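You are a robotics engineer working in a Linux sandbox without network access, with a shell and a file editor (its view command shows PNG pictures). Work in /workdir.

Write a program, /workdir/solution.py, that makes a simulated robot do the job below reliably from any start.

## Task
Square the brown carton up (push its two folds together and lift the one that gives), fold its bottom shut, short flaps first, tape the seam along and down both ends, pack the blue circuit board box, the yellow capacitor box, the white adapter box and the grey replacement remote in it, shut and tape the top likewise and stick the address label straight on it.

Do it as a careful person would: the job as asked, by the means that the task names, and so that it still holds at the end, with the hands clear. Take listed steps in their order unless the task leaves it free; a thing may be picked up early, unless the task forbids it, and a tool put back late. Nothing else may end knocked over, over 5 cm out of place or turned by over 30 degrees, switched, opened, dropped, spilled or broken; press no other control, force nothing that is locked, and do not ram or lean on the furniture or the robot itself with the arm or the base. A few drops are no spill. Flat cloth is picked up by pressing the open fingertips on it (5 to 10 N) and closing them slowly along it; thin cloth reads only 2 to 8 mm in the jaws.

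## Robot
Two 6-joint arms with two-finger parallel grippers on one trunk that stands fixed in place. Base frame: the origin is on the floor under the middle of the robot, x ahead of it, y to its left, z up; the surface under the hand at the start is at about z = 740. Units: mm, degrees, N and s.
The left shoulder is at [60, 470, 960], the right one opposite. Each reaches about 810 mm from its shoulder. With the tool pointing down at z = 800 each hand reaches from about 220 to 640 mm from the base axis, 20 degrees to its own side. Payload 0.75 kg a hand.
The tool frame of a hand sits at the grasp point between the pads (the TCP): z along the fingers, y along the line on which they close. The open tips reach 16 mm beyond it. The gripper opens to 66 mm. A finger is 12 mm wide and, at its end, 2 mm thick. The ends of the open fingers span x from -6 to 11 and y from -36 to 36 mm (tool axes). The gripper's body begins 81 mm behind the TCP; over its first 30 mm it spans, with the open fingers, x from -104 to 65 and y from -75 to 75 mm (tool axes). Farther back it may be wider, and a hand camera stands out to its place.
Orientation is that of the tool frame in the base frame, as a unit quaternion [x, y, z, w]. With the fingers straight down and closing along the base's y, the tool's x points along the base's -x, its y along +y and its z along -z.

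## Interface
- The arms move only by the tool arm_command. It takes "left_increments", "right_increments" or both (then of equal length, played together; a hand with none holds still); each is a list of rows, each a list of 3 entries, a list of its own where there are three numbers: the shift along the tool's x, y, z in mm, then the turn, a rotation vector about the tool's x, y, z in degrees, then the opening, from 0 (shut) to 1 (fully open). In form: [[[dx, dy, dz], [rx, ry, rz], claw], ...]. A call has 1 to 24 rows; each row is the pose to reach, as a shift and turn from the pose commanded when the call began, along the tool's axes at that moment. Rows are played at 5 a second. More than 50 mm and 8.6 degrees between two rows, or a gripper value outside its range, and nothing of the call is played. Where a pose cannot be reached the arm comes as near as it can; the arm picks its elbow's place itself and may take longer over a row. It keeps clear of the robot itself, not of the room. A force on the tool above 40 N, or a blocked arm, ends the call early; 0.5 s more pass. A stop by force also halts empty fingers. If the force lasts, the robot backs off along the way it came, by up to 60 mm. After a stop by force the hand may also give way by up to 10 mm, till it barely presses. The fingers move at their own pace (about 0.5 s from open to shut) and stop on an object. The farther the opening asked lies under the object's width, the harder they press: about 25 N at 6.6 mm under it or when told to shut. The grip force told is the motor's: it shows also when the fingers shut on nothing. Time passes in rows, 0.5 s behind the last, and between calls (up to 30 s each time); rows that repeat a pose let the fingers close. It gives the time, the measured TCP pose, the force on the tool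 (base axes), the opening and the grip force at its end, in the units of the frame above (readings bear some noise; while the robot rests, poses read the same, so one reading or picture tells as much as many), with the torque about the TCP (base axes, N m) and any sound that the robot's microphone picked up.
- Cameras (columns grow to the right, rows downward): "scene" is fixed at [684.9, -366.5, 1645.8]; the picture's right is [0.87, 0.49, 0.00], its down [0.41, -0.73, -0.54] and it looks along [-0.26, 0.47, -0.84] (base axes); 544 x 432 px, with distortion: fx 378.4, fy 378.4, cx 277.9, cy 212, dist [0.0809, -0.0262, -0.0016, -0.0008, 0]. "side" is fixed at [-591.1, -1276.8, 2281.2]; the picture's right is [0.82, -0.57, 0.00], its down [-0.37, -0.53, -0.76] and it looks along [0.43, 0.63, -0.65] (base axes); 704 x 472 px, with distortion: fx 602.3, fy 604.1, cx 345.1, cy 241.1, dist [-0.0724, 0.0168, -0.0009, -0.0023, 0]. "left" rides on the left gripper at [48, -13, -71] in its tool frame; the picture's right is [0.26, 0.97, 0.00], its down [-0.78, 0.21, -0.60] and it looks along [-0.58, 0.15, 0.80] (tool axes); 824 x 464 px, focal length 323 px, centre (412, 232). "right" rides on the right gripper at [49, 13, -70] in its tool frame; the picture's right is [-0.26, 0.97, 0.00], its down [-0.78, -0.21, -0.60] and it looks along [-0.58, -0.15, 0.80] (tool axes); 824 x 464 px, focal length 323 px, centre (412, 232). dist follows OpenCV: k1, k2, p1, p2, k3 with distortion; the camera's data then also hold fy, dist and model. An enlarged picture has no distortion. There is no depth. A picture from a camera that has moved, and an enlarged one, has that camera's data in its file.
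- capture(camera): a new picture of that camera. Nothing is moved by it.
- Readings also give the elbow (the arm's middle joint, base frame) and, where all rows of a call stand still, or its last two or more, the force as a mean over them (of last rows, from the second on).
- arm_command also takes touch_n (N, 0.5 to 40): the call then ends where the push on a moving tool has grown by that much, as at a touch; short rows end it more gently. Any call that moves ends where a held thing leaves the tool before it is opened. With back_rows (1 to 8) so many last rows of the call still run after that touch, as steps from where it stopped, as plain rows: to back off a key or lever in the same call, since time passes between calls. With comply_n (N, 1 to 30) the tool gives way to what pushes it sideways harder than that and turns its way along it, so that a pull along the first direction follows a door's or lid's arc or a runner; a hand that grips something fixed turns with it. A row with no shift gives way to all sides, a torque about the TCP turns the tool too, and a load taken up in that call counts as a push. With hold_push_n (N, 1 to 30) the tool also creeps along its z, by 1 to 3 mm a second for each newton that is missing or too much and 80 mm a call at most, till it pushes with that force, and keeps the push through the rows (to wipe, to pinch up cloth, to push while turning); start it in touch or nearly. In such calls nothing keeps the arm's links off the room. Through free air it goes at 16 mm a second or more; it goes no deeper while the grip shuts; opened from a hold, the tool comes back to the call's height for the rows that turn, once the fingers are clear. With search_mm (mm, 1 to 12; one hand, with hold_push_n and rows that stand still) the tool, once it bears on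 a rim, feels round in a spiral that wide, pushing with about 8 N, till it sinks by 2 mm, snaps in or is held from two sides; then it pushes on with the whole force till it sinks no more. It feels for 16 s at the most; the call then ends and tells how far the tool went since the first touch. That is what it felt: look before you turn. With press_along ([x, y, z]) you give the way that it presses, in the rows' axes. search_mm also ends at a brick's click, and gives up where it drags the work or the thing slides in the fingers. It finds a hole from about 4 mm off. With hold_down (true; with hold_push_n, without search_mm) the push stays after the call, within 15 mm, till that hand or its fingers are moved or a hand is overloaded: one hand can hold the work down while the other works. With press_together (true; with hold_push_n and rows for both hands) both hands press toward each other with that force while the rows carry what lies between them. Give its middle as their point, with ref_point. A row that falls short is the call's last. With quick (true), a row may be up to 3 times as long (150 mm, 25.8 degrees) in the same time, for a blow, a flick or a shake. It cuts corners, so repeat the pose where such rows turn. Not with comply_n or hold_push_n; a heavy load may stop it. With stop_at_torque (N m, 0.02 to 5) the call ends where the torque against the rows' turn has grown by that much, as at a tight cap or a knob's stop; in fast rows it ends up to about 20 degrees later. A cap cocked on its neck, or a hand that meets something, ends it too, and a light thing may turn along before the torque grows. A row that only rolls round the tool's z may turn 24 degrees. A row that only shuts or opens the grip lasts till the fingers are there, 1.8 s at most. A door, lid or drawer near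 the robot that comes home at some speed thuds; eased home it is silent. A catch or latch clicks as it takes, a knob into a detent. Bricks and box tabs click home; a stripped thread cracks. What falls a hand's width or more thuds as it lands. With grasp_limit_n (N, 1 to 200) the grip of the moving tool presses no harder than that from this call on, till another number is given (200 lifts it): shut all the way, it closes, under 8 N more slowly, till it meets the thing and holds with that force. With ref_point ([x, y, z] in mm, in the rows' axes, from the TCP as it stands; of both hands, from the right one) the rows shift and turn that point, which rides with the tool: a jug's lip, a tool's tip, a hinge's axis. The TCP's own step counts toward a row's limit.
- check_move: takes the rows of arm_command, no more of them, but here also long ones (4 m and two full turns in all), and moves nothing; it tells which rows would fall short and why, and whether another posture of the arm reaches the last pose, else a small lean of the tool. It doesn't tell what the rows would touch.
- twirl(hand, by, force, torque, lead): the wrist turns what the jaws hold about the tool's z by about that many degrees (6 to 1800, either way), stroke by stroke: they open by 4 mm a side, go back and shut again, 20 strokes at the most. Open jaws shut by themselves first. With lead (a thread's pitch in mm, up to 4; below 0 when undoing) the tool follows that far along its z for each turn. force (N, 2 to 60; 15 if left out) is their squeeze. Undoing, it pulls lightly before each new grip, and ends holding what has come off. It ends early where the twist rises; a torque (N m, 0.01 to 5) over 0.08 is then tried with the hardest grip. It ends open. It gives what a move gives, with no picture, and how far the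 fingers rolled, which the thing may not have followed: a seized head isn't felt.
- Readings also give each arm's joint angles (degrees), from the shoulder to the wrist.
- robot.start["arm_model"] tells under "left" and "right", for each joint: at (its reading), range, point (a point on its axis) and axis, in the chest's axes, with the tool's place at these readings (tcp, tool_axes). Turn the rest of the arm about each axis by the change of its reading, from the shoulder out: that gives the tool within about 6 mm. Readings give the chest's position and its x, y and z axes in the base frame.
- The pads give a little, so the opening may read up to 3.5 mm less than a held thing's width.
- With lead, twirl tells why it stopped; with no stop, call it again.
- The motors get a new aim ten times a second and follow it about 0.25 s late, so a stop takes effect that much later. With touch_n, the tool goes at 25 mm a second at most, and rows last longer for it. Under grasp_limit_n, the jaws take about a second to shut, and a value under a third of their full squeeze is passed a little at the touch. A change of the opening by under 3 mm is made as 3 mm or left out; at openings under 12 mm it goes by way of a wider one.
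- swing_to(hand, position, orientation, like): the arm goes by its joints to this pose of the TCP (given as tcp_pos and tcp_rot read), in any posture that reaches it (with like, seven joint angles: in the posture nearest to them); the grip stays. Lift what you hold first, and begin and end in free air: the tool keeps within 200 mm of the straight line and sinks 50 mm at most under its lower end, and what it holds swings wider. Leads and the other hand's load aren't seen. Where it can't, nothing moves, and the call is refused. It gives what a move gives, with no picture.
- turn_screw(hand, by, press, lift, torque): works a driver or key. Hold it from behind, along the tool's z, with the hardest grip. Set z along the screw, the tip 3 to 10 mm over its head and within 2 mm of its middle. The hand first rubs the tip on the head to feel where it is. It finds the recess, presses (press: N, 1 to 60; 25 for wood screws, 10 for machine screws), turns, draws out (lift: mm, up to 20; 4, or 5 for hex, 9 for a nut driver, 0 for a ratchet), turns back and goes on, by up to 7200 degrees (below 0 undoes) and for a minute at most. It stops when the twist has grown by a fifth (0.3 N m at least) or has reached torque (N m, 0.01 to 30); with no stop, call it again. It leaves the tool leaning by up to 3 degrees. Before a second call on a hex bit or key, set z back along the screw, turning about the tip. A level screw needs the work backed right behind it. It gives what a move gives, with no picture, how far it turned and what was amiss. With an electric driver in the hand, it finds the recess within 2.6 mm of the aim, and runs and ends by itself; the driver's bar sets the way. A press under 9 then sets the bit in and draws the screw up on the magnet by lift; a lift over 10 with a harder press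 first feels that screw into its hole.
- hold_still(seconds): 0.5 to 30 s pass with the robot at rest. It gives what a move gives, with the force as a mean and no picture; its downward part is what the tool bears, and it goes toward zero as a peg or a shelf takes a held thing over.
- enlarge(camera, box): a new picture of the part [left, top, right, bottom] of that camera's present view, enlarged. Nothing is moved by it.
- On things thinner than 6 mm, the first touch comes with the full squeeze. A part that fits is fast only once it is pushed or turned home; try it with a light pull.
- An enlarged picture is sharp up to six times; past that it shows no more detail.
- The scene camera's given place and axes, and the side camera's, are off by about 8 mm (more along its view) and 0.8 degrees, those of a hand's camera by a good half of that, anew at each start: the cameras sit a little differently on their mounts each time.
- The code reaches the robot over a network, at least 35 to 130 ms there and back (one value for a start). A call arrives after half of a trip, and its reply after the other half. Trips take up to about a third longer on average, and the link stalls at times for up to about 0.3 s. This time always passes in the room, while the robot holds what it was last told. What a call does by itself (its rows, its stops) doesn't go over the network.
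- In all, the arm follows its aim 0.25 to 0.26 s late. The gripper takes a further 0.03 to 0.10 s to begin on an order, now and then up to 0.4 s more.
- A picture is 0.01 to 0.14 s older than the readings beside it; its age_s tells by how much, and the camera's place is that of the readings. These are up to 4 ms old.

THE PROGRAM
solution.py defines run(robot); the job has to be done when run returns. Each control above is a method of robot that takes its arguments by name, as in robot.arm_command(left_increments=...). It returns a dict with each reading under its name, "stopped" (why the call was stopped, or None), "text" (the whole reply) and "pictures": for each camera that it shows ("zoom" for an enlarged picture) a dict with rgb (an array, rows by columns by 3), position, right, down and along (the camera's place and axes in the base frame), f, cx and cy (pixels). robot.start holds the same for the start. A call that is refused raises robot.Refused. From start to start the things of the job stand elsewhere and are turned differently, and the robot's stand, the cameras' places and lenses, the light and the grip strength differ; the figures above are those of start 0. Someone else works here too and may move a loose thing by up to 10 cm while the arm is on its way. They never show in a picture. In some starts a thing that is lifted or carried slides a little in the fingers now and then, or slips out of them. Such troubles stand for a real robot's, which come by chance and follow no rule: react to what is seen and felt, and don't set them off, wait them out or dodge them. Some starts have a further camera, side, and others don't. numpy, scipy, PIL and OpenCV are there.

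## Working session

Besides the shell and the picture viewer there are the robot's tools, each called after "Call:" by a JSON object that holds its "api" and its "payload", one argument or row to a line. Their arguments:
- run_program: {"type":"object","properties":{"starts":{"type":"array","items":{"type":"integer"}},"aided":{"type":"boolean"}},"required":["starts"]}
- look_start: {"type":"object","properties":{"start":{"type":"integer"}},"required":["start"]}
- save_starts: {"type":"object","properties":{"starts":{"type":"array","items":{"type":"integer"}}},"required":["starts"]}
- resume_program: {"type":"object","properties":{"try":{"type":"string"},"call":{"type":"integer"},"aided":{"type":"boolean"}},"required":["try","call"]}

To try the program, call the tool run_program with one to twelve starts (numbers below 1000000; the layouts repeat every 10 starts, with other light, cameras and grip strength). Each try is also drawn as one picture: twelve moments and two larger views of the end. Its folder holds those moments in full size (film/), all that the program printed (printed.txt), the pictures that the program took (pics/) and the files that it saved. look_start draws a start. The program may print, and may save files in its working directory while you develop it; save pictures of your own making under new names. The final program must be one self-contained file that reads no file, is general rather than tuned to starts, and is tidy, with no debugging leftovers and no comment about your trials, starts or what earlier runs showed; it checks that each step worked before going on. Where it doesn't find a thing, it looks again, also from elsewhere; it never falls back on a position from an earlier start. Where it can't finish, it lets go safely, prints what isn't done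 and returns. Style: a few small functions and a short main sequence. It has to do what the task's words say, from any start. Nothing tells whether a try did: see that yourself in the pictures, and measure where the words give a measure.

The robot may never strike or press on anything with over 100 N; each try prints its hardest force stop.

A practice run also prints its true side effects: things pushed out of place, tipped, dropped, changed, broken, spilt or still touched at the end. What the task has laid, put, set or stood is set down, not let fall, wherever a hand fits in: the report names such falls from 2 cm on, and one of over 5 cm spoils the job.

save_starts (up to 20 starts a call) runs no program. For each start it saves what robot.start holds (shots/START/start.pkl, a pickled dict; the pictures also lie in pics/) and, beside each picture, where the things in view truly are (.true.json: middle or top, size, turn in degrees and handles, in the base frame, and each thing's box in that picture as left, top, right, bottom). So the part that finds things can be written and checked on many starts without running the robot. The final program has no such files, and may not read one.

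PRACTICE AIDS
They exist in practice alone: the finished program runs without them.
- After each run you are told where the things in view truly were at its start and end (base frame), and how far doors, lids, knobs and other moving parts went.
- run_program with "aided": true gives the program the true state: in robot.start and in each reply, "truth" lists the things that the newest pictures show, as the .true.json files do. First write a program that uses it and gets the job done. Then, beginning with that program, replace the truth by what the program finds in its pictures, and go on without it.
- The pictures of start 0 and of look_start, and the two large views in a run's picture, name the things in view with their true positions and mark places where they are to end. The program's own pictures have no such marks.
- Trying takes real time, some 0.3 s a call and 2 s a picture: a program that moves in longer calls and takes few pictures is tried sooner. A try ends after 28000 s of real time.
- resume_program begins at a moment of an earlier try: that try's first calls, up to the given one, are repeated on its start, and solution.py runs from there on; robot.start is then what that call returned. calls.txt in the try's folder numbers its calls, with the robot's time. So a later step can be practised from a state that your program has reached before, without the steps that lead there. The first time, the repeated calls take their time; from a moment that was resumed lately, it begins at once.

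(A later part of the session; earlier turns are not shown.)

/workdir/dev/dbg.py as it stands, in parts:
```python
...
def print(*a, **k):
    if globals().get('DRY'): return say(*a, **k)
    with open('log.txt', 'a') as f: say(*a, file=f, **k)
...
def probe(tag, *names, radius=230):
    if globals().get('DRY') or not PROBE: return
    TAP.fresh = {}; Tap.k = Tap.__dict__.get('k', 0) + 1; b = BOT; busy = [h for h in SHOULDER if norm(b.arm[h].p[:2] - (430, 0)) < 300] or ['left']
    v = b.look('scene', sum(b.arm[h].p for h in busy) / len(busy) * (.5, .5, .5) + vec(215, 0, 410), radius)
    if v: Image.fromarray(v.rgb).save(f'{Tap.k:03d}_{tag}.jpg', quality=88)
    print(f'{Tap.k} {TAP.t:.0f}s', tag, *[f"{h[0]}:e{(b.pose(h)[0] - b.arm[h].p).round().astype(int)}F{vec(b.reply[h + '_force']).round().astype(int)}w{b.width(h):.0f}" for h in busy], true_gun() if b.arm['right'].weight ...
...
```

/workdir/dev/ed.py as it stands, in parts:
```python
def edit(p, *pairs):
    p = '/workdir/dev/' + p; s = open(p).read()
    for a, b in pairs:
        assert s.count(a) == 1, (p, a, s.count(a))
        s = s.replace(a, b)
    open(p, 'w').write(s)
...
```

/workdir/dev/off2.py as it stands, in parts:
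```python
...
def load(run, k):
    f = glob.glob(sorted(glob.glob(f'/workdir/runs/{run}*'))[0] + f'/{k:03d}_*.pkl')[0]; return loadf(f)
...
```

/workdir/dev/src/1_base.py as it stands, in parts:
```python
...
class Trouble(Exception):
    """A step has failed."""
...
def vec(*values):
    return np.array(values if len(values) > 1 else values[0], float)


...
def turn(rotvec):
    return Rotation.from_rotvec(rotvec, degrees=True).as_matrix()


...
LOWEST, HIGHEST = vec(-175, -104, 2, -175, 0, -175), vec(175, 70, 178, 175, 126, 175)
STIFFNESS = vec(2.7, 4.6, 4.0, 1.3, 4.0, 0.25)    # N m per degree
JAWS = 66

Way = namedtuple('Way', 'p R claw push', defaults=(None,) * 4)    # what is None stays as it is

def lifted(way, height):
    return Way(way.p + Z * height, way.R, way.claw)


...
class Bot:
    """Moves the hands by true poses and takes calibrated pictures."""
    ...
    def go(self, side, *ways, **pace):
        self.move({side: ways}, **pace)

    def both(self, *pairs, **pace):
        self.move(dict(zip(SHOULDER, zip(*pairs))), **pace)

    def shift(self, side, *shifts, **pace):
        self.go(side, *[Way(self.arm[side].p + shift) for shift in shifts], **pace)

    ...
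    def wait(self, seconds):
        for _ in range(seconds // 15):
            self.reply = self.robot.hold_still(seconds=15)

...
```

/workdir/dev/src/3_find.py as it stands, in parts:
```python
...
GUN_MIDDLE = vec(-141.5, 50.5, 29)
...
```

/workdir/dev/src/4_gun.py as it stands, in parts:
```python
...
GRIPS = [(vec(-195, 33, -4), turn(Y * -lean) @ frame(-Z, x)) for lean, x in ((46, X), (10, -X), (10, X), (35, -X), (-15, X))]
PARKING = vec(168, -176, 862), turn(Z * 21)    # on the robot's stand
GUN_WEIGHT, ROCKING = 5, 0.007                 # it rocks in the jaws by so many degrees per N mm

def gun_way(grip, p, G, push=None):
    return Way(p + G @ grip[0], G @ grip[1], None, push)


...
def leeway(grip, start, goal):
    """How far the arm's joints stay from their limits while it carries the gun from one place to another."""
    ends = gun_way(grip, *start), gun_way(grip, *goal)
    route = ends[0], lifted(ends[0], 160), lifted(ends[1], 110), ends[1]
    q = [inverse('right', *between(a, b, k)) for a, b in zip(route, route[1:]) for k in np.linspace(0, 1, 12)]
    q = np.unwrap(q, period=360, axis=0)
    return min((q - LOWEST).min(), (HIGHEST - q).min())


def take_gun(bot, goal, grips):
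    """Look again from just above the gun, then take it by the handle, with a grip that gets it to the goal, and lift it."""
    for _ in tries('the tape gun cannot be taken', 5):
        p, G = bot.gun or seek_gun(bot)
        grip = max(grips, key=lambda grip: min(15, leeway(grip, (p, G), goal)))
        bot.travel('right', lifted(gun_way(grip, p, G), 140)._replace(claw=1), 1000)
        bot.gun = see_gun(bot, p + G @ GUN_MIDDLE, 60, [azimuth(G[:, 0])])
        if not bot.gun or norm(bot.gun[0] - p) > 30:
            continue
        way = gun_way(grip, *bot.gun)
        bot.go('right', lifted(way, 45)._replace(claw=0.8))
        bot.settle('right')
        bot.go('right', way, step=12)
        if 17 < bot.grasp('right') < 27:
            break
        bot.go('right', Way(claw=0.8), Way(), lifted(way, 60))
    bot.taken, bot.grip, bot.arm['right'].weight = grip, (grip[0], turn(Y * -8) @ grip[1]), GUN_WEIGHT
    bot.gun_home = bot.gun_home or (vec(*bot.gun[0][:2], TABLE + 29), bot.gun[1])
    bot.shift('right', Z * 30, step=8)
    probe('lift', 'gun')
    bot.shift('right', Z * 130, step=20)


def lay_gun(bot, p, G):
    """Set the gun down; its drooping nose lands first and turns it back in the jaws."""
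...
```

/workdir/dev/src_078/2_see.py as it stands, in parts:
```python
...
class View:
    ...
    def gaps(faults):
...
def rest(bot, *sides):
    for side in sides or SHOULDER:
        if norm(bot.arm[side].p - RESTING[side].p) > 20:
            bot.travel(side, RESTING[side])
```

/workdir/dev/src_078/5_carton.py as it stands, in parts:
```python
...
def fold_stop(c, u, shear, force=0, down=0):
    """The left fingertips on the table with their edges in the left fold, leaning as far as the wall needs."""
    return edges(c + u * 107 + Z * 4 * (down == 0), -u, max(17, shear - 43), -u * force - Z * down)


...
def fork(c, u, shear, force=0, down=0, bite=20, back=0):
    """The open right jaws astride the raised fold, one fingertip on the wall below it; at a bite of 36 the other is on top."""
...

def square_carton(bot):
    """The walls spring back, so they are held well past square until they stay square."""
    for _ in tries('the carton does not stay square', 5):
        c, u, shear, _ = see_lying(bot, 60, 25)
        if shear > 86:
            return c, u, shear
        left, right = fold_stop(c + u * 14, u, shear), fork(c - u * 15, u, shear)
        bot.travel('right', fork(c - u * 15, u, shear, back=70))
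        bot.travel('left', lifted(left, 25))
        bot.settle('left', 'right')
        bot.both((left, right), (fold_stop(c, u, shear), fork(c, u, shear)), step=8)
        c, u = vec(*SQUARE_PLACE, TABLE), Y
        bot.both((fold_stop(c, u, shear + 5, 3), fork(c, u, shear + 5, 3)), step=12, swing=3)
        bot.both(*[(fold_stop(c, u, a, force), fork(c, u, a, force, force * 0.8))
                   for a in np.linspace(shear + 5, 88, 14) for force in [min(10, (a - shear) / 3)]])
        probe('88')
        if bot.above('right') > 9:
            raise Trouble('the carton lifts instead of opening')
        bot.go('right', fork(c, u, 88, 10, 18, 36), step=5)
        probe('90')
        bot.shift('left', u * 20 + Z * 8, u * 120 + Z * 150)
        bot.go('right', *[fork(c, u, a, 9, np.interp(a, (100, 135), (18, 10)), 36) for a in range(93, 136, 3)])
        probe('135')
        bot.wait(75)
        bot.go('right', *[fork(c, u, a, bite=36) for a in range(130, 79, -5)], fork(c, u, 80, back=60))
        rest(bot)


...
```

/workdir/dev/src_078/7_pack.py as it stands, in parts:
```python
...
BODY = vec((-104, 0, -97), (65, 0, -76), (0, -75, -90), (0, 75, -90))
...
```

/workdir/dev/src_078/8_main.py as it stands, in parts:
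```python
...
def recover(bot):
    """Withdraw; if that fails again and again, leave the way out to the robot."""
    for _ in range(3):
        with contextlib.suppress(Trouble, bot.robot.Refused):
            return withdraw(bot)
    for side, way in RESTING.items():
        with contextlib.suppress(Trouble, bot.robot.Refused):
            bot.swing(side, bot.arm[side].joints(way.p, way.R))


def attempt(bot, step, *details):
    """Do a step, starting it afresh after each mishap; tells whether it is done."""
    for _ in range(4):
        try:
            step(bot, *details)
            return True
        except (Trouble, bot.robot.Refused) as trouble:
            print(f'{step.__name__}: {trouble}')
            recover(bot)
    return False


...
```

```bash
cd /workdir/dev; cat src/6_tape.py src/7_pack.py; cat fakes.py
```

```text
# ---------------------------------------------------------------- taping

def roller(bot, box, x, z, lean, forth=0, down=0, aside=0):
    """The way that has the gun's roller at a place by the seam, pushing there."""
    G, push = box.axes @ np.column_stack([-Z, X, -Y]) @ turn(Z * lean), box.axes @ (forth, 0, -down)
    moment = np.cross(bot.grip[0], push @ G) - np.cross((85, 17, 0), GUN_WEIGHT * Z @ G)
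    rocked = turn(-Z * np.clip(0.5 + ROCKING * moment[2], -7, 7)) @ bot.grip[1]
    return gun_way((bot.grip[0], rocked), box.at(x, aside, z + 6), G, push)


def lay_tape(bot, box):
    """Roll the tape up the far end, along the seam and down the near end, and cut it."""
    def roll(*stations):
        bot.go('right', *[roller(bot, box, *station) for station in stations], step=4, swing=2.5)

    bot.go('right', roller(bot, box, 140, 40, 14, aside=-80), roller(bot, box, 145, -20, 14), step=20)
    feel_gun(bot)
    bot.go('right', roller(bot, box, 140, -52, 12), step=10)
    bot.settle('right')
    probe('near')
    roll((124, -52, 12), (124, -52, 12, -6), (124, -25, 13, -6, -3), (124, -2, 21, -6, -3))
    probe('far')
    feel_gun(bot)
    for k in tries('the roller does not stay on the top'):
        rise, x = 8 * k + max(0, 5 - bot.above('right')), 108 - 8 * k
        roll((121, 15 + rise, 22, -3, -3), (x, 17 + rise, 20, -1), (x - 6, 12, 17, -1, 5), (x - 15, 12, 17, -1, 11))
        if bot.miss('right') < 10:
            break
        roll((124, -2, 21, -6, -3))
    probe('corner')
    roll((42, 12, 17, -1, 11))
    probe('along')
    feel_gun(bot)
    bot.shift('left', Z * 30, Z * 70 + box.y * 120)
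    roll((10, 12, 18, -1, 11), (-25, 12, 27, -1, 10))
    bot.go('left', box.poke(30, 78, 38, -65, 45), box.poke(30, 48, 23, -65, 45))
    bot.go('left', box.poke(30, 48, 8, -65, 45, push=-Z * 15), step=5)
    roll((-102, 12, 45, -1, 8), (-108, 15, 50, -1, 2), (-135, 14, 55))
    feel_gun(bot)
    roll((-135, -16, 55))
    bot.settle('right')
    probe('edge')
    roll((-123, -17, 55))
    probe('touch')
    roll((-123, -18, 55, 6))
    probe('press')
    roll((-123, -46, 55, 6))
    probe('down')
    roll((-130, -48, 40, 3), (-134, -50, 16, 3))
    probe('cut')
    roll((-148, -45, 14))
    bot.go('right', roller(bot, box, -200, -10, 35, aside=-170))
    bot.shift('left', Z * 50)


def shows_tape(view, box, start, direction, length):
    """Whether the face of the carton is redder in its middle than at both sides, nearly all along a stretch."""
    red = view.sample(view.colours(), grid(start - box.y * 60, box.y, direction * 2, 121, length // 2)) @ (0, 1, 0.4)
    note('tape', np.percentile(red[:, 48:73].mean(1) - np.c_[red[:, :18], red[:, -18:]].mean(1), (0, 15, 50, 100)) * 100)
    seen('tape', (0,), 0, [view], {0: [grid(start - box.y * 60, box.y * 120, direction * length, 2, 2).reshape(-1, 3)]})
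    return np.mean(red[:, 48:73].mean(1) - np.c_[red[:, :18], red[:, -18:]].mean(1) > 0.03) > 0.85


def is_taped(bot):
    """Look at the seam from above, and at each end from beside it."""
    box = see_box(bot, SHUT)
    found = [any([shows_tape(view, box, box.at(-100, 0, 4), box.x, 200) for view in views_of(bot, box.at(0, 0, 0), 140)])]
    for side, end in zip(SHOULDER, (-1, 1)):
        wall = box.at(112 * end, 0, -14)
        bot.travel(side, watching(box.at(180 * end, -90 * end, 45), wall))
        found.append(shows_tape(bot.look(side, wall, 90), box, wall, -Z, 32))
    rest(bot)
    return all(found)


def shut_and_tape(bot):
    """The left fingers hold both long flaps down, astride the seam, while the right hand works the gun."""
    clear_gun_away(bot)
    box = fold_flaps(bot)
    bot.travel('left', box.poke(-75, 0, 100, 0, 40, 1), box.rim + 115)
    bot.settle('left')
    bot.go('left', *[box.poke(-75, 0, z, 0, 40, claw, -Z * force)
                     for z, claw, force in ((60, 1, 0), (38, 1, 9), (25, 0.85, 15), (13, 0.7, 20))], step=6)
    probe('straddle')
    fetch_gun(bot)
    lay_tape(bot, box)
    park_gun(bot)
    clear_gun_away(bot)
    if not is_taped(bot):
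        raise Trouble('the tape is not seen all along the seam and down both ends')


# ---------------------------------------------------------------- packing

BENCH = {'left': [(450, 470), (560, 470), (340, 470), (450, 300), (450, 130)],
         'right': [(470, -290), (560, -290), (360, -290), (450, -150)]}
OPEN_BENCH = {'left': vec(400, 330), 'right': vec(430, -260)}
WALL, TIGHT = 615, -8
FINGERS = lattice((-22, 0, 22), (-58, 58), [-40])    # their outer faces, where they pass the feeder's top
BODY = vec((-104, 0, -97), (65, 0, -76), (0, -75, -90), (0, 75, -90))


def see_thing(bot, thing, p, radius):
    """Look for a thing about a place. The label's feeder is not to be taken for a box, and a plain top matches too easily."""
    view, feeder, plain = bot.look(thing.side, p, 80 + radius), None, len(thing.marks) == 1
    if thing in (BLUE_BOX, YELLOW_BOX, WHITE_BOX) or plain:
        feeder = bot.feeder[0] + np.vstack([lattice((-62, 0), (-43, 43), [0]), lattice((-33, 85), (-58, 58), [0])]) @ bot.feeder[1].T
    p, angle, likeness = find(view, thing, p, radius, feeder) if view else (p, 0, 0)
    return p, angle, likeness - 0.22 * plain


def sightings(bot, *things):
    """Look over the bench from one place after another, and yield what seems to lie where, the likeliest first."""
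    side = things[0].side
    for spot in BENCH[side] * 2:
        bot.travel(side, watching(vec(spot[0] - 130, spot[1] * 0.9, 1030), vec(*spot, things[0].top)))
        found = [(thing, *see_thing(bot, thing, vec(*spot, thing.top), 200)) for thing in things]
        for thing, p, angle, likeness in sorted(found, key=lambda sighting: -sighting[3]):
            if likeness > 0.4 and p[1] < WALL and not Box(bot.place, bot.rim).covers(p):
                yield thing, p, angle
    raise Missing(f'the {things[0].name} is nowhere to be had')


def tumbled(thing):
    """A thing as it may lie after a fall: on its back or on its side, with no print on top."""
    length, width, colour = thing.marks[0][2:]
    on_back = thing._replace(marks=thing.marks[:1], fine=False)
    return on_back, on_back._replace(top=TABLE + width, marks=[(0, 0, length, thing.top - TABLE, colour)])


def see_feeder(bot):
    for _, p, _ in sightings(bot, LABEL):
        bot.travel('left', watching(p + (-130, -20, 170), p), 960)
        p, angle, likeness = see_thing(bot, LABEL, p, 60)
        if likeness > 0.72:
            bot.feeder = vec(*p[:2], (2 * p[2] + LABEL.top) / 3), frame(Z, heading(angle) * np.sign(cos(angle)))
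            return bot.feeder


def bite(thing):
    return min(15, thing.top - TABLE - 6)


def wall_gap(way):
    return WALL - (way.p + BODY @ way.R.T)[:, 1].max()


def clearance(bot, way):
    """How far the open fingers stay from the label and its feeder, and the hand's body from the wall at the bench's end."""
    spots = (way.p + FINGERS @ way.R.T - bot.feeder[0]) @ bot.feeder[1][:, :2]
    gaps = [(abs(spots - middle) - half).max(1).min() for middle, half in (((0, 0), (57, 38)), ((26, 0), (59, 60)))]
    return min(*gaps, wall_gap(way))


def grasping(bot, thing, p, angle):
    """The jaws across a thing, off its middle or leaning only to keep clear; the hand's bulk is away from the wall."""
    along = heading(angle) * -np.sign(cos(angle + 60 * (thing.side == 'left')))
    ways = [tips(vec(*p[:2], thing.top - bite(thing)) + along * off, frame(-Z, along) @ turn(X * lean), 1)
            for lean in (0, -6, 6, -12, 12, -18, 18) for off in (0, -12, 12, -24, 24)]
    return max(ways, key=lambda way: min(clearance(bot, way), 6))


def hovering(way, p, height):
    """On the way down to a thing at p, with the hand's camera over it as far as the wall allows."""
    ahead = (height - 35) / 3 + (height > 35) * ((p - way.p) @ way.R[:, 0])
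    way = Way(backed(way, height).p + way.R[:, 0] * ahead, way.R, 1)
    return way._replace(p=way.p + Y * min(0, wall_gap(way)))


def follow(bot, thing, p, angle):
    """Come down on a thing in stages, looking anew at each, and from higher up again if it is not where it was.

    Returns its place and heading, or None if it is lost.
    """
    for stage, height in enumerate((150, 70, 35, 70, 70)):
        way = grasping(bot, thing, p, angle)
        if clearance(bot, way) < -45 or Box(bot.place, bot.rim).covers(p):
            break
        bot.travel(thing.side, hovering(way, p, height if clearance(bot, way) > TIGHT else max(height, 80)), 850)
        bot.settle(thing.side)
        spot, turned, likeness = see_thing(bot, thing, vec(*p[:2], thing.top), 110)
        if likeness > 0.5:
            moved, p, angle = norm((spot - p)[:2]) > 8, spot, turned
            if stage > 1 and not moved:
                return p, angle
        elif height > 35:
            break
    return None


def holds(bot, thing):
    return -6 < bot.width(thing.side) - thing.marks[0][3] < 8


def take(bot, thing, way):
    """Lower the jaws round a thing and lift it; tells whether they hold it."""
    side, arm = thing.side, bot.arm[thing.side]
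    with contextlib.suppress(Trouble):
        bot.go(side, backed(way, arm.p[2] - way.p[2]), way, step=10)
    if norm(bot.pose(side)[0] - way.p) < 10:
        bot.grasp(side)
    probe('grasp', thing.name[:4])
    if holds(bot, thing):
        arm.source = way
        bot.lifted.add(thing.name)
    else:
        bot.grasp(side, 1)
    bot.go(side, backed(way, 80)._replace(claw=None), step=12)
    return arm.source is not None


def drag(bot, thing, p):
    """Draw a thing out of a tight place under the shut fingertips; returns where it should be now."""
    side, toward = thing.side, unit(vec(*OPEN_BENCH[thing.side] - p[:2], 0))
    way = tips(vec(*p[:2], thing.top - 3), leaning(heading(45), 20), 0, -Z * 8)
    bot.travel(side, backed(way, 30), 900)
    bot.settle(side)
    bot.go(side, way, way._replace(p=way.p + toward * 45), step=6)
    probe('drag', thing.name[:4])
    bot.shift(side, Z * 5, Z * 80, step=15)
    return p + toward * 45


def pick(bot, wanted):
    """Find a thing and lift it; returns it as it lay, and how far its middle is from the fingers."""
    for thing, *place in sightings(bot, wanted, *tumbled(wanted)):
        for _ in range(3):
            place = follow(bot, thing, *place)
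            if not place:
                break
            way = grasping(bot, thing, *place)
            if clearance(bot, way) > TIGHT and take(bot, thing, way):
                return thing, (place[0] - way.p) @ way.R[:, 0]
            if not thing.fine:
                break
            place = drag(bot, thing, place[0]), place[1]


def lower(bot, side, way, above):
    """Lower what is held until it stands or is at the way; tells how far above the way it has stopped."""
    for height in (*range(above, 0, -10), -2):
        bot.go(side, lifted(way, height)._replace(claw=0), step=5)
        if bot.above(side) > 12:
            break
    probe('down', 'box', 'remote')
    return bot.pose(side)[0][2] - way.p[2]


def let_go(bot, side):
    arm = bot.arm[side]
    bot.grasp(side, min(1, (bot.width(side) + 8) / JAWS))
    arm.source = None
    bot.shift(side, -arm.R[:, 2] * 20, -arm.R[:, 2] * 20 + Z * 50, step=12)


def lies_in(bot, box, thing):
    """Look into the carton for a thing, either way up, on the bottom or on what is packed already."""
    bot.travel(thing.side, watching(box.at(-50, 0, 170), box.at(0, 0, -60)))
    return any(see_thing(bot, kind, vec(*box.place[:2], kind.top + floor), 80)[2] > 0.55
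               for kind in (thing, *tumbled(thing)) for floor in (8, 38))


def pack(bot, thing, x, floor, lean):
    """Set a thing down in the carton, crosswise from the left hand or lengthwise from the right.

    The hand leans by the given turn, so that its outer finger clears the wall.
    """
    box = put_box(bot, PACK_PLACE, SPLAYED)
    try:
        thing, off = pick(bot, thing)
    except Missing:
        if thing.name in bot.lifted and lies_in(bot, box, thing):
            return
        raise
    side, tilt = thing.side, norm(lean)
    R = box.axes @ turn(lean) @ frame(-Z, Y if side == 'left' else -X)
    hand, axes = bot.pose(side)
    middle = hand + axes @ (off, 0, TIP - bite(thing))
    p, _, likeness = see_thing(bot, thing, middle, 25)
    off += np.clip((p - middle) @ axes[:, 0], -20, 20) * (likeness > 0.4)
    room = max(0, 120 - thing.marks[0][2]) / 2
    height = floor + (thing.top - TABLE - bite(thing)) * cos(tilt) + thing.marks[0][3] / 2 * sin(tilt)
    way = tips(box.at(x, -10 * (side == 'right'), height + TABLE - UPRIGHT) - R[:, 0] * (off - np.clip(off, -room, room)), R)
    bot.travel(side, lifted(way, 116 - floor), 960)
    bot.settle(side)
    if not holds(bot, thing):
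        raise Trouble(f'the {thing.name} has left the hand')
    if lower(bot, side, way, 105 - floor) > 38:
        raise Trouble(f'the {thing.name} has caught on its way into the carton')
    let_go(bot, side)
    rest(bot)


# ---------------------------------------------------------------- label

STUCK_LABEL = LABEL._replace(top=UPRIGHT + 6, marks=[(0, 0, 120, 82, (0, 0.3, 0.4))] + LABEL.marks)
LABEL_ASIDE = -32


def pinching(point, toward, pitch, claw=None):
    return tips(point, frame(toward * cos(pitch) - Z * sin(pitch), np.cross(Z, toward)), claw)


def take_label(bot):
    """Pinch the end that stands out from the feeder and draw the label off; tells how far the hand is turned against it.

    The forearm stays off the wall, and the hand never points straight away from its shoulder, where its wrist cannot follow.
    """
    p, axes = see_feeder(bot)
    end, along = p - axes[:, 0] * 40, azimuth(axes[:, 0])
    aim = min((a for a in range(-60, 61) if abs(a - azimuth(end - SHOULDER['left'])) > 12 and end[1] - (HAND + TIP) * sin(a) < WALL - 35),
              key=lambda a: abs(a - along))
    toward, clear = heading(aim), end - heading(aim) * 37 - heading(max(aim, 0)) * 80
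    bot.travel('left', pinching(end - toward * 42 + Z * 5, toward, 12, 0.5), 880)
    bot.settle('left')
    bot.go('left', pinching(end, toward, 12), step=6)
    bot.grasp('left')
    probe('pinch', 'label')
    bot.go('left', pinching(end - toward * 7 + Z * 6, toward, 12), pinching(end - toward * 37 + Z * 15, toward, 12), step=3)
    bot.go('left', pinching(clear + Z * 50, toward, 12), pinching(clear + Z * 150, toward, 15), step=10)
    probe('off', 'label')
    return aim - along


def stick_label(bot):
    """Lay the label lengthwise on one flap, hold it down with the right hand while the left lets go, and press it on."""
    for _ in tries('the label does not get onto the carton'):
        box = put_box(bot, LABEL_PLACE, SHUT)
        toward = heading(box.place[2] + take_label(bot))
        ways = [pinching(box.at(-38, LABEL_ASIDE, 6 + z), toward, pitch) for z, pitch in ((110, 20), (50, 17), (30, 20), (15, 25), (6, 30))]
        bot.travel('left', ways[0], 960)
        bot.settle('left')
        bot.go('left', *ways[1:], step=6)
        probe('laid', 'label')
        bot.travel('right', box.poke(15, LABEL_ASIDE, 45, 70, 55), 960)
        bot.settle('right')
        bot.go('right', box.poke(15, LABEL_ASIDE, 8, 70, 55, push=-Z * 9), step=5)
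        bot.grasp('left', 0.2)
        bot.shift('left', Z * 3 - box.x * 35, step=4)
        probe('out', 'label')
        bot.shift('left', Z * 80 - box.x * 40)
        bot.shift('right', Z * 40)
        rest(bot, 'right')
        bot.travel('left', box.poke(48, LABEL_ASIDE, 40, 0, 25, 0.7), 930)
        bot.settle('left')
        for x in range(48, -49, -24):
            above = box.poke(x, LABEL_ASIDE, 20, 0, 25, 0.7)
            bot.go('left', above, box.poke(x, LABEL_ASIDE, 8, 0, 25, 0.7, -Z * 10), Way(), Way(), above, step=8)
        bot.travel('left', watching(box.at(-110, 40, 190), box.at(0, LABEL_ASIDE, 0)))
        p, angle, likeness = see_thing(bot, STUCK_LABEL, box.at(0, LABEL_ASIDE, 6), 60)
        rest(bot)
        if likeness > 0.5:
            if abs(sin(angle - box.place[2])) > sin(8):
                raise Trouble('the label sits askew')
            return
FAKE_WIDTH = {'left': 3, 'right': 22}
def fake():
    G = globals(); lying = [(452, 243, 97, 2), (452, 243, 97, 2), (452, 243, 97, 2), (440, 130, 75, 2), (440, 130, 75, 33), (440, 130, 108, 33), (440, 35, 90, 90)]; fits = [0.5]; splays = [(0, 0, 0, 0), (80, 80, 0, 0), (80, 80, 0, 0), (80, 80, 50, 0), (80, 80, 50, 50), (0, 0, 0, 0), (0, 0, -40, -40), SPLAYED, (-35, -35, -48, -48), (80, 80, -48, -48), (80, 80, 50, -48), (80, 80, -48, 50), (80, 80, 50, 50)]
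    def calibrate(bot): rest(bot)
    def see_lying(bot, *a, **k): v = lying.pop(0) if len(lying) > 1 else lying[0]; return vec(v[0], v[1], TABLE), heading(v[2]), v[3], TABLE
    def see_gun(bot, middle, *s):
        t = TAP.truth['red tape gun']; R = turn(Z * t['yaw'])
        return PARKING if middle[0] < 190 else (vec(t['centre']) - R @ (GUN_MIDDLE * (1, 1, 0)), R)
    def feel_gun(bot): bot.grip = bot.taken[0], turn(Y * -17) @ bot.taken[1]; bot.arm['right'].lever = -bot.taken[0] @ bot.grip[1]
    def fit_box(bot, flaps, *more): return Box(bot.place, bot.rim, vec(splays.pop(0) if more else flaps), fits.pop() if fits else .95)
    def find(view, thing, around, radius, ignore=None):
        t = [t for n, t in TAP.truth.items() if thing.name.split()[0] in n and 'feeder' not in n][0]; FAKE_WIDTH[thing.side] = thing.marks[0][3]
        if radius < 30 or thing is STUCK_LABEL: return around, 0, .9
        return vec(*t['centre'][:2], thing.top), t['yaw'] + 90 * (thing is LABEL), .9
    def take_(bot, *a, f=take_gun): FAKE_WIDTH['right'] = 22; f(bot, *a)
    def shows_tape(view, *a): assert view; return True
    G.update(find=find, take_gun=take_, shows_tape=shows_tape)
    G.update(see_lying=see_lying, see_gun=see_gun, feel_gun=feel_gun, fit_box=fit_box); STAGES[0] = (calibrate,)
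    if 'fake2' in G: fake2()
```

```bash
cd /workdir/dev; cat > /tmp/g.py <<'E'
exec(open('/workdir/dev/off2.py').read())
import json
seenp=set()
def gap(grip,p,G):
    w=gun_way(grip,p,G); b=w.p+BODY@w.R.T
    return b[0].round()
for n in list(range(0,10))+[144]:
    T={}
    for f in glob.glob(f'/workdir/shots/{n}/pics/*.true.json'):
        for t in json.load(open(f))['things']: T[t['name']]=t
    t=T['red tape gun']; R=turn(Z*t['yaw']); p=vec(t['centre'])-R@(GUN_MIDDLE*(1,1,0))
    print(n,t['centre'],t['yaw'],gap(GRIPS[0],p,R),[round(leeway(g,(p,R),PARKING)) for g in GRIPS],[round(leeway(g,PARKING,(p,R))) for g in GRIPS])
R=turn(Z*-22); p=vec(387,-112,769)-R@(GUN_MIDDLE*(1,1,0))
print([gap(g,p,R) for g in GRIPS],[round(leeway(g,(p,R),PARKING)) for g in GRIPS])
print([gap(g,*PARKING) for g in GRIPS])
E
python3 /tmp/g.py; grep -h "laid\|lift r" /workdir/runs/082_start1[0-3]*/log.txt | cut -c1-60 | head -12; grep -l "meet the robot" /workdir/runs/0[78]*/log.txt
```

```text
0 [474.0, -123.0, 769.0] -7.0 [ 278. -117.  758.] [29, 30, 30, 32, 20] [29, 30, 30, 32, 20]
1 [497.0, -148.0, 769.0] 11.0 [ 308. -202.  758.] [25, 32, 25, 19, 16] [25, 32, 26, 19, 16]
2 [502.0, -151.0, 769.0] 0.0 [ 306. -168.  758.] [32, 31, 31, 28, 19] [32, 31, 31, 28, 19]
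3 [466.0, -152.0, 769.0] 0.0 [ 270. -170.  758.] [34, 35, 35, 29, 24] [33, 35, 35, 29, 24]
4 [414.0, -108.0, 769.0] -6.0 [ 218. -105.  758.] [31, 34, 34, 34, 26] [31, 34, 34, 34, 26]
5 [462.0, -117.0, 769.0] 9.0 [ 272. -165.  758.] [31, 33, 33, 24, 21] [31, 33, 33, 24, 21]
6 [512.0, -129.0, 769.0] -13.0 [ 318. -102.  758.] [25, 26, 26, 27, 15] [25, 26, 26, 27, 15]
7 [439.0, -129.0, 769.0] -5.0 [ 243. -129.  758.] [32, 34, 34, 35, 26] [32, 34, 34, 35, 26]
8 [442.0, -138.0, 769.0] 0.0 [ 246. -156.  758.] [34, 36, 36, 31, 26] [33, 36, 36, 31, 26]
9 [511.0, -140.0, 769.0] 0.0 [ 315. -158.  758.] [31, 29, 29, 29, 16] [31, 29, 29, 29, 16]
144 [414.0, -108.0, 769.0] -6.0 [ 218. -105.  758.] [31, 34, 34, 34, 26] [31, 34, 34, 34, 26]
[array([199., -55., 758.]), array([ 410., -140.,  879.]), array([220., -64., 842.]), array([ 358., -119.,  904.]), array([261., -80., 886.])] [27, 34, 34, 30, 30]
[array([-158., -266.,  851.]), array([  54., -184.,  972.]), array([-137., -258.,  935.]), array([   2., -204.,  997.]), array([ -96., -242.,  979.])]
3 201s lift r:e[ 2  2 -2]F[ 4  7 -8]w22 ROLLER[413  22 -32] 
4 214s laid l:e[-4  3  9]F[1 0 0]w66  c[383 173 742]y-71t0 r
57 1116s laid l:e[-2 -1  3]F[ 3 -2 -1]w0  c[ 374 -140  866]y
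140 2024s laid l:e[2 0 6]F[ 3 -3 -3]w0  c[ 376 -127  792]y15
152 2146s laid r:e[0 1 2]F[-7 -8 13]w22  c[455  43 792]y-180
159 2210s laid l:e[0 0 3]F[-4  3  1]w0  c[455  43 792]y-180t
3 198s lift r:e[-1  0 -6]F[  5   5 -11]w22 ROLLER[360  24 -2
4 210s laid l:e[-4  2  8]F[0 1 0]w66  red ta[  21 -177  862]
47 829s laid l:e[ 0 -1  4]F[ 5 -3 -1]w0  c[ 363 -127  866]y-
130 1724s laid l:e[-1 -1  2]F[ 3 -3 -3]w0  c[ 374 -121  792]
142 1842s laid r:e[-1  1  2]F[-6 -7 10]w22  c[453  48 792]y-
149 1923s laid l:e[ 1 -1  3]F[-3  1  0]w0  c[453  47 792]y-1
/workdir/runs/071_start11/log.txt
/workdir/runs/071_start18/log.txt
/workdir/runs/072_start20/log.txt
/workdir/runs/072_start28/log.txt
/workdir/runs/073_start21/log.txt
/workdir/runs/073_start31/log.txt
/workdir/runs/075_start21/log.txt
/workdir/runs/077_start50/log.txt
/workdir/runs/078_start68/log.txt
/workdir/runs/082_start144/log.txt
```

```bash
cd /workdir; grep -n -B14 -A22 "lifts instead" runs/082_start122/log.txt | cut -c1-200 | head -60
```

```text
8-5 216s gun [  18.8 -179.2  890.1   21. ] q0.87 2 | red ta[  14 -178  862]y21.0t0
9--- 2 level_bench
10-6 229s lying [513.1 219.5 741.5  68.6   2.3] q0.97 3 | w2
11--- 3 open_carton
12-7 229s lying [513.1 218.8 739.9  68.4   2.6] q0.97 3 | w2
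13-8 229s lying [513.1 219.4 740.1  68.5   2.3] q0.97 3 | w2
14-9 264s lying [447.8 128.3 740.8  71.7   2.4] q0.97 3 | c[440 138 742]y-108t0 w2
15-10 290s push l:e[-1  2  2]F[ 0 16 13]w52 r:e[3 2 2]F[ -8 -17   5]w53  w2
16-11 295s lift l:e[-1  2  2]F[-3 13 11]w52 r:e[ 6  1 10]F[ -4 -11   2]w53  c[443 145 742]y-108t0 w43
17-12 300s up l:e[ 1 -2  4]F[-6  9 10]w53 r:e[ 5  2 15]F[-6 -9  5]w52  c[443 142 745]y-108t2 w88
18-13 315s lying [450.8 135.2 740.   72.2  28.5] q0.97 3 | c[442 143 742]y-107t0 w27
19--- 4 square_carton
20-14 315s lying [450.1 134.8 740.4  72.3  28.3] q0.97 3 | c[442 143 742]y-107t0 w27
21-15 354s 88 l:e[3 3 0]F[-6 16  8]w52 r:e[ 6 -6  9]F[ -8 -25  15]w66  c[434  44 760]y-88t7 w77
22:RAISE the carton lifts instead of opening ['_run_module_as_main', '_run_code', 'square_carton']
23:square_carton: the carton lifts instead of opening
24-WITHDRAW 354.1 
25-16 354s mishap l:e[3 3 0]F[-6 16  8]w52 r:e[ 6 -6  9]F[ -8 -25  15]w66  c[434  44 760]y-88t7 blue c[407 483 753]y-96.0t0 yellow[521 541 755]y51.0t0 white [526 425 757]y-94.0t0 grey r[ 469 -316  749
26-STOP 362.6 stopped in row 8 (left hand): the arm was blocked (hand on something outside); the commanded pose is now the measured one
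27-RAISE stopped in row 8 (left hand): the arm was blocked (hand on something outside) ['withdraw', 'rest', 'travel', 'go', 'move']
28-WITHDRAW FAILED Trouble('stopped in row 8 (left hand): the arm was blocked (hand on something outside)')
29-WITHDRAW 362.6 
30-17 363s mishap l:e[0 0 0]F[ 0  1 -1]w53 r:e[0 0 0]F[ 2  2 -1]w66  c[438  92 901]y-88t15 blue c[407 483 753]y-96.0t0 yellow[521 541 755]y51.0t0 white [526 425 757]y-94.0t0 grey r[ 469 -316  749]y173
31-TXT 365.8 heard: thud
32-18 380s lying [498.6  -5.5 740.2  96.7  28.3] q0.97 3 | c[489   4 742]y-83t0 w27
33-19 412s 88 l:e[-1 -3  0]F[2 9 5]w53 r:e[5 0 7]F[ -4 -10   4]w66  c[458  35 752]y-92t2 w90
34-20 413s 90 l:e[-1 -3  0]F[ 0 11  4]w54 r:e[1 3 4]F[ 2 -8 20]w66  c[456  35 744]y-92t1 w94 lb3
35-21 419s 135 l:e[ 1 -1 -5]F[ 1  0 -4]w53 r:e[ 4 -3  5]F[ -8 -13  20]w65  c[460  37 742]y-91t0 w135
36-22 514s lying [470.9  37.6 741.3  88.1  90.8] q0.96 3 | c[461  42 742]y-91t0 w92
37--- 5 stand_up
38-23 514s box [460.7  13.6  -0.7  93.1  44.6  12.  -12.8  67.2] q0.75 3 | c[461  42 742]y-91t0 w92
39-24 514s lying [470.8  37.9 741.2  88.1  90.7] q0.96 3 | c[461  42 742]y-91t0 w92
40-25 544s pinch l:e[0 0 2]F[-3  2  8]w3  c[462  42 742]y-91t0 w91
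41-26 552s hang l:e[ -2   3 -19]F[ 8 -8  0]w3  c[ 364 -130  980]y-24t115 bb-3 w91
42-27 557s level l:e[-2  4 -7]F[-4  7  0]w3  c[ 363 -127  879]y-24t95 bb4 w91
43-28 568s box [393.3 -71.3 -22.7  90.8   1.3   3.9   0.    2.4] q0.94 3 | c[ 359 -138  866]y-22t90 w91
44--- 6 shut_and_tape
45-29 568s box [393.9 -70.8 -23.   90.9   1.4   2.5   1.1   1.8] q0.94 3 | c[ 359 -138  866]y-22t90 w91
```

```bash
cd /workdir; for r in 075_start21 077_start50 078_start68; do echo $r; grep -B2 -A1 "meet the robot" runs/$r/log.txt | cut -c1-150 | head -8; done; grep -h "s 88 " runs/07[78]*/log.txt runs/082*/log.txt | sed -E 's/.*r:e\[ *-?[0-9]+ +-?[0-9]+ +(-?[0-9]+)\].*(t[0-9]+ w[0-9]+).*/\1 \2/' | sort -n | tr '\n' ';'
```

```text
075_start21
130 1699s cut l:e[0 1 2]F[-3  3 22]w0 r:e[-1  4  5]F[-2 13  0]w23 ROLLER[-145    5  -49] lean15 tilt-1 yaw1 c[ 370 -121  792]y155t90 bt90 w88 lt90 ft9
131 1714s held [-196.3   32.7   -5.8   -0.2    5.7    0.3] q0.99 1 | red ta[  18 -175  970]y22.0t5
TXT 1718.5 right hand out of reach, approached as far as the arm can: row 13 (row 13: the arm would meet the robot's body; short by 4.0 mm an
132 1718s laid l:e[ 1 -2  1]F[-1  1 -3]w0  c[ 370 -120  792]y155t90 bt90 red ta[  20 -177  863]y22.0t2 lt90 ft90 w88 rt90 bb90 lb90
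077_start50
3 186s lift r:e[ 1  0 -5]F[  4   6 -10]w22 ROLLER[417  20 -24] lean76 tilt84 yaw164 red ta[ 475 -123  790]y-7.0t6 w2
4 193s held [-193.    33.6   -5.6   -1.5    5.1   -0.1] q0.98 1 | red ta[  25 -179  970]y21.0t4
TXT 199.2 right hand out of reach, approached as far as the arm can: row 13 (row 13: the arm would meet the robot's body; short by 3.0 mm an
5 199s laid l:e[-4  2  7]F[1 0 0]w66  red ta[  23 -177  862]y21.0t1
078_start68
TXT 839.7 heard: snap
49 851s held [-197.9   31.3   -6.9   -2.     4.4   -5. ] q0.98 1 | red ta[  27 -179  966]y17.0t4
TXT 857.2 right hand out of reach, approached as far as the arm can: row 13 (row 13: the arm would meet the robot's body; short by 4.0 mm an
50 857s laid l:e[1 0 6]F[ 5 -4 -2]w0  c[ 371 -128  866]y-23t90 bb90 red ta[  29 -184  862]y17.0t0 rb93 fb90 w88 lb92
--
137 1735s cut l:e[1 2 2]F[ 3 -1 20]w0 r:e[-2  2  7]F[-2  8 -1]w24 ROLLER[-150    1  -50] lean14 tilt-1 yaw-6 c[ 381 -123  792]y156t90 bt90 w88 lt90 ft
138 1749s held [-200.8   32.6  -10.8   -1.     2.4   -0. ] q0.98 1 | red ta[  29 -175  973]y22.0t2
TXT 1754.0 right hand out of reach, approached as far as the arm can: row 12 (row 12: the arm would meet the robot's body; short by 3.0 mm an
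-10 t1 w96;-10 t1 w97;-10 t2 w94;-9 t2 w94;-9 t2 w96;-9 t2 w97;-8 t0 w97;-8 t2 w93;-8 t2 w94;-8 t2 w94;-7 t1 w95;-7 t1 w97;-7 t2 w93;-7 t2 w94;-7 t3 w96;-6 t1 w92;-6 t2 w95;-6 t2 w96;-5 t3 w97;-1 t3 w92;6 t8 w80;7 t2 w90;7 t7 w80;9 t7 w77;15 336s 88 l:e[-2 -8  4]F[1 1 2]w53 r:e[-8  4 -8]F[-8 -8  0]w66  w95;15 339s 88 l:e[-2 -2 -2]F[-2  9  2]w53 r:e[-4  3 -1]F[ -8 -12   2]w66  w91;15 340s 88 l:e[-2 -3  0]F[2 3 2]w53 r:e[-11   2  -8]F[ -8 -12   2]w66  w92;16 326s 88 l:e[-2 -3  0]F[2 4 0]w53 r:e[ -6   2 -10]F[ -8 -12   0]w66  w94;16 329s 88 l:e[ 2 -4  1]F[0 4 2]w53 r:e[-5  2 -4]F[ -7 -11   1]w66  w94;16 330s 88 l:e[-3 -5  0]F[1 3 1]w53 r:e[-7  4 -7]F[ -6 -10   2]w66  w95;16 332s 88 l:e[-1 -5  1]F[1 3 3]w53 r:e[-7  2 -9]F[-7 -9  2]w66  w95;16 342s 88 l:e[-2 -6  0]F[2 1 2]w53 r:e[-7  6 -6]F[-8 -8  1]w66  w93;16 344s 88 l:e[  2 -10   6]F[0 2 3]w53 r:e[-10   7  -8]F[-9 -8  1]w66  w99;16 352s 88 l:e[ 0 -3  0]F[2 6 4]w53 r:e[-6  3 -8]F[ -8 -10   2]w66  w93;17 365s 88 l:e[-3 -8  3]F[1 1 2]w53 r:e[-9  8 -7]F[-6 -7  1]w66  w98;
```

```bash
cd /workdir; grep -h -B1 "RAISE the carton lifts instead" runs/*/log.txt | grep " 88 " | cut -c1-140; echo; grep -H -A3 -E "s 88 .*t[5-9] w" runs/0[6-8]*/log.txt | cut -c1-170 | head -40
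```

```text
15 354s 88 l:e[3 3 0]F[-6 16  8]w52 r:e[ 6 -6  9]F[ -8 -25  15]w66  c[434  44 760]y-88t7 w77

runs/067_start1/log.txt:13 298s 88 l:e[14  7 12]F[ 2 17  6]w53 r:e[ 11 -13   9]F[-12 -31  13]w66  c[458  46 759]y-87t9 w66
runs/067_start1/log.txt-STOP 299.6 stopped in row 4 (right hand): the force on the tool passed its limit at 45 N (the readings are from after the stop); the commande
runs/067_start1/log.txt-14 302s 90 l:e[5 6 0]F[2 9 3]w53 r:e[11 -9 17]F[  0 -18  15]w66  c[460  54 755]y-88t7 w68
runs/067_start1/log.txt-15 307s 135 l:e[ 2 -1  7]F[ 0  0 -4]w53 r:e[ -4  -6 -11]F[-8 -9  2]w66  w36
--
runs/067_start6/log.txt:13 301s 88 l:e[2 1 1]F[-3 11  7]w52 r:e[ 3 -1  9]F[ -9 -21  14]w67  c[441  31 760]y-89t6 w81
runs/067_start6/log.txt-14 303s 90 l:e[1 0 1]F[-1 10  4]w53 r:e[-3  6  3]F[ 4 -6 19]w66  c[438  29 745]y-91t2 w94
runs/067_start6/log.txt-15 309s 135 l:e[1 0 1]F[ 2  0 -4]w53 r:e[ 0 -2  3]F[ -9 -14  18]w65  c[444  27 742]y-90t0 w135
runs/067_start6/log.txt-16 403s lying [447.   37.5 740.5  89.2  90.4] q0.96 3 | c[446  32 742]y-90t0 w92
--
runs/068_start4/log.txt:109 1182s 88 l:e[ 1 -8  2]F[2 2 2]w53 r:e[-8  5 -8]F[-7 -9  1]w66  c[432  25 753]y-91t6 w93
runs/068_start4/log.txt-110 1183s 90 l:e[ 0 -8  2]F[2 2 1]w53 r:e[-12   7 -11]F[ 4  0 12]w66  c[430  23 742]y-92t0 w101
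runs/068_start4/log.txt-111 1189s 135 l:e[ 2 -1  1]F[-1  0 -5]w53 r:e[-1 -6 -7]F[ -8 -11  15]w65  c[436  32 742]y-92t0 w135
runs/068_start4/log.txt-112 1283s lying [443.5  41.4 737.3  87.1  90.2] q0.94 3 | c[439  46 742]y-91t0 w93
--
runs/072_start20/log.txt:16 330s 88 l:e[-1 -2 -1]F[-2 11  8]w52 r:e[ 3 -6  8]F[ -8 -24  16]w66  c[444  30 759]y-88t6 w80
runs/072_start20/log.txt-STOP 331.6 stopped in row 4 (right hand): the force on the tool passed its limit at 42 N (the readings are from after the stop); the commande
runs/072_start20/log.txt-17 333s 90 l:e[0 0 0]F[-1  1  2]w53 r:e[-4  3  4]F[-4 -9  5]w66  c[441  29 745]y-89t2 w93
runs/072_start20/log.txt-18 339s 135 l:e[3 1 9]F[ 2  0 -3]w53 r:e[-5  1  3]F[ -9 -10  13]w65  c[443  32 742]y-89t0 w135
--
runs/077_start50/log.txt:16 325s 88 l:e[5 1 1]F[2 8 2]w53 r:e[ 3 -2  6]F[ -7 -19  11]w66  c[446  34 756]y-89t8 w80
runs/077_start50/log.txt-17 327s 90 l:e[ 1 -3  1]F[0 4 2]w53 r:e[-7  7  0]F[ 7  1 18]w66  c[440  29 742]y-91t0 w96
runs/077_start50/log.txt-18 332s 135 l:e[2 0 0]F[ 1 -1 -4]w53 r:e[ 4 -8  3]F[ -9 -13  20]w65  c[450  27 742]y-91t0 w135
runs/077_start50/log.txt-19 427s lying [448.3  33.6 740.8  88.   89.7] q0.96 3 | c[451  34 742]y-91t0 w90
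--
runs/077_start59/log.txt:16 333s 88 l:e[4 1 0]F[ 2 12  3]w53 r:e[ 3 -4  7]F[ -7 -21  13]w66  c[447  26 755]y-89t7 w80
runs/077_start59/log.txt-17 334s 90 l:e[3 0 0]F[1 9 2]w53 r:e[-2  2  3]F[ 3 -6 18]w66  c[445  24 742]y-90t0 w93
runs/077_start59/log.txt-18 340s 135 l:e[1 0 0]F[ 1 -1 -2]w53 r:e[ 2 -3  4]F[ -8 -13  20]w65  c[454  25 742]y-91t0 w135
runs/077_start59/log.txt-19 434s lying [453.5  35.  740.6  88.3  90.7] q0.96 3 | c[454  27 742]y-91t0 w92
--
runs/082_start122/log.txt:15 354s 88 l:e[3 3 0]F[-6 16  8]w52 r:e[ 6 -6  9]F[ -8 -25  15]w66  c[434  44 760]y-88t7 w77
runs/082_start122/log.txt-RAISE the carton lifts instead of opening ['_run_module_as_main', '_run_code', 'square_carton']
runs/082_start122/log.txt-square_carton: the carton lifts instead of opening
runs/082_start122/log.txt-WITHDRAW 354.1 
```

```bash
cd /workdir/dev; cp -r src src_082; cat > /tmp/e.py <<'E'
exec(open('/workdir/dev/ed.py').read())
edit('src/4_gun.py',
("""GUN_WEIGHT, ROCKING = 5, 0.007 ""","""STAND_EDGE = vec(195, 825)                     # x and z of the stand's upper front edge
GUN_WEIGHT, ROCKING = 5, 0.007 """),
('''    """How far the arm's joints stay from their limits while it carries the gun from one place to another."""''',
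 '''    """How far the joints stay from their limits, and the hand from the stand, in carrying the gun to a goal."""'''),
("""    return min((q - LOWEST).min(), (HIGHEST - q).min())
""","""    gaps = np.vstack([way.p + BODY @ way.R.T for way in ends])[:, ::2] - STAND_EDGE
    return min((q - LOWEST).min(), (HIGHEST - q).min(), gaps.max(1).min())
"""),
("""        bot.go('right', Way(claw=0.8), Way(), lifted(way, 60))
""","""        bot.go('right', Way(claw=0.8), Way(), lifted(way, 60))
        grips = [other for other in grips if other is not grip] or grips
"""))
edit('src/7_pack.py',("""BODY = vec((-104, 0, -97), (65, 0, -76), (0, -75, -90), (0, 75, -90))
""",""))
edit('src/1_base.py',("""JAWS = 66
""","""JAWS = 66
BODY = vec((-104, 0, -97), (65, 0, -76), (0, -75, -90), (0, 75, -90))    # the hand's outermost points
"""))
edit('src/5_carton.py',
('''def square_carton(bot):
    """The walls spring back, so they are held well past square until they stay square."""
''','''def overbend(bot, c, u):
    """The walls spring back, so the right hand holds them well past square until they take a set."""
    bot.go('right', fork(c, u, 88, 10, 18, 36), step=5)
    probe('90')
    bot.shift('left', u * 20 + Z * 8, u * 120 + Z * 150)
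    bot.go('right', *[fork(c, u, a, 9, np.interp(a, (100, 135), (18, 10)), 36) for a in range(93, 136, 3)])
    probe('135')
    bot.wait(75)
    bot.go('right', *[fork(c, u, a, bite=36) for a in range(130, 79, -5)], fork(c, u, 80, back=60))


def square_carton(bot):
    """Raise the walls until they stay square; if the whole carton rises instead, ease it down and begin again."""
'''),
('''        if bot.above('right') > 9:
            raise Trouble('the carton lifts instead of opening')
        bot.go('right', fork(c, u, 88, 10, 18, 36), step=5)
        probe('90')
        bot.shift('left', u * 20 + Z * 8, u * 120 + Z * 150)
        bot.go('right', *[fork(c, u, a, 9, np.interp(a, (100, 135), (18, 10)), 36) for a in range(93, 136, 3)])
        probe('135')
        bot.wait(75)
        bot.go('right', *[fork(c, u, a, bite=36) for a in range(130, 79, -5)], fork(c, u, 80, back=60))
        rest(bot)
''','''        if bot.above('right') < 9:
            overbend(bot, c, u)
        else:
            bot.both(*[(fold_stop(c, u, a), fork(c, u, a)) for a in np.linspace(85, shear, 8)],
                     (lifted(fold_stop(c + u * 20, u, shear), 25), fork(c - u * 25, u, shear, back=70)), step=12)
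            probe('eased')
        rest(bot)
'''))
edit('src/8_main.py',
("""        with contextlib.suppress(Trouble, bot.robot.Refused):
            return withdraw""","""        with contextlib.suppress(Exception):
            return withdraw"""),
("""        with contextlib.suppress(Trouble, bot.robot.Refused):
            bot.swing""","""        with contextlib.suppress(bot.robot.Refused):
            bot.swing"""),
("except (Trouble, bot.robot.Refused) as trouble:","except Exception as trouble:"))
E
python3 /tmp/e.py; python3 /tmp/g.py | cut -c1-150; cat > x83.py <<'E'
HEAR = False
def alt_home(bot, k):
    take_gun(bot, bot.gun_home, GRIPS[k:k + 1]); lay_gun(bot, *bot.gun_home)
def alt_park(bot, k):
    take_gun(bot, PARKING, GRIPS[k:k + 1]); lay_gun(bot, *PARKING)
FORCE = [1]
def forced(bot):
    above = Bot.above
    Bot.above = lambda s, side: 10 if FORCE and FORCE.pop() else above(s, side)
    square_carton(bot)
STAGES = [(calibrate,), (clear_gun_away,), (alt_home, 1), (alt_park, 1), (clear_gun_away,), (level_bench,), (open_carton,), (forced,)]
E
./mk2.py x83.py; ./dry2.py 144 | cut -c1-200
```

```text
0 [474.0, -123.0, 769.0] -7.0 [ 278. -117.  758.] [26, 30, 30, 32, 20] [26, 30, 30, 32, 20]
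1 [497.0, -148.0, 769.0] 11.0 [ 308. -202.  758.] [25, 32, 25, 19, 16] [25, 32, 26, 19, 16]
2 [502.0, -151.0, 769.0] 0.0 [ 306. -168.  758.] [26, 31, 31, 28, 19] [26, 31, 31, 28, 19]
3 [466.0, -152.0, 769.0] 0.0 [ 270. -170.  758.] [26, 35, 35, 29, 24] [26, 35, 35, 29, 24]
4 [414.0, -108.0, 769.0] -6.0 [ 218. -105.  758.] [23, 34, 34, 34, 26] [23, 34, 34, 34, 26]
5 [462.0, -117.0, 769.0] 9.0 [ 272. -165.  758.] [26, 33, 33, 24, 21] [26, 33, 33, 24, 21]
6 [512.0, -129.0, 769.0] -13.0 [ 318. -102.  758.] [25, 26, 26, 27, 15] [25, 26, 26, 27, 15]
7 [439.0, -129.0, 769.0] -5.0 [ 243. -129.  758.] [26, 34, 34, 35, 26] [26, 34, 34, 35, 26]
8 [442.0, -138.0, 769.0] 0.0 [ 246. -156.  758.] [26, 36, 36, 31, 26] [26, 36, 36, 31, 26]
9 [511.0, -140.0, 769.0] 0.0 [ 315. -158.  758.] [26, 29, 29, 29, 16] [26, 29, 29, 29, 16]
144 [414.0, -108.0, 769.0] -6.0 [ 218. -105.  758.] [23, 34, 34, 34, 26] [23, 34, 34, 34, 26]
[array([199., -55., 758.]), array([ 410., -140.,  879.]), array([220., -64., 842.]), array([ 358., -119.,  904.]), array([261., -80., 886.])] [4, 34, 
[array([-158., -266.,  851.]), array([  54., -184.,  972.]), array([-137., -258.,  935.]), array([   2., -204.,  997.]), array([ -96., -242.,  979.])]
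right calibrate:1750 rest:500 p=[277.  24. 974.] reach 583 low 1051 q=[66. 41. 43.  0. 96. 66.]
 dry done 88 calls 230 s
```

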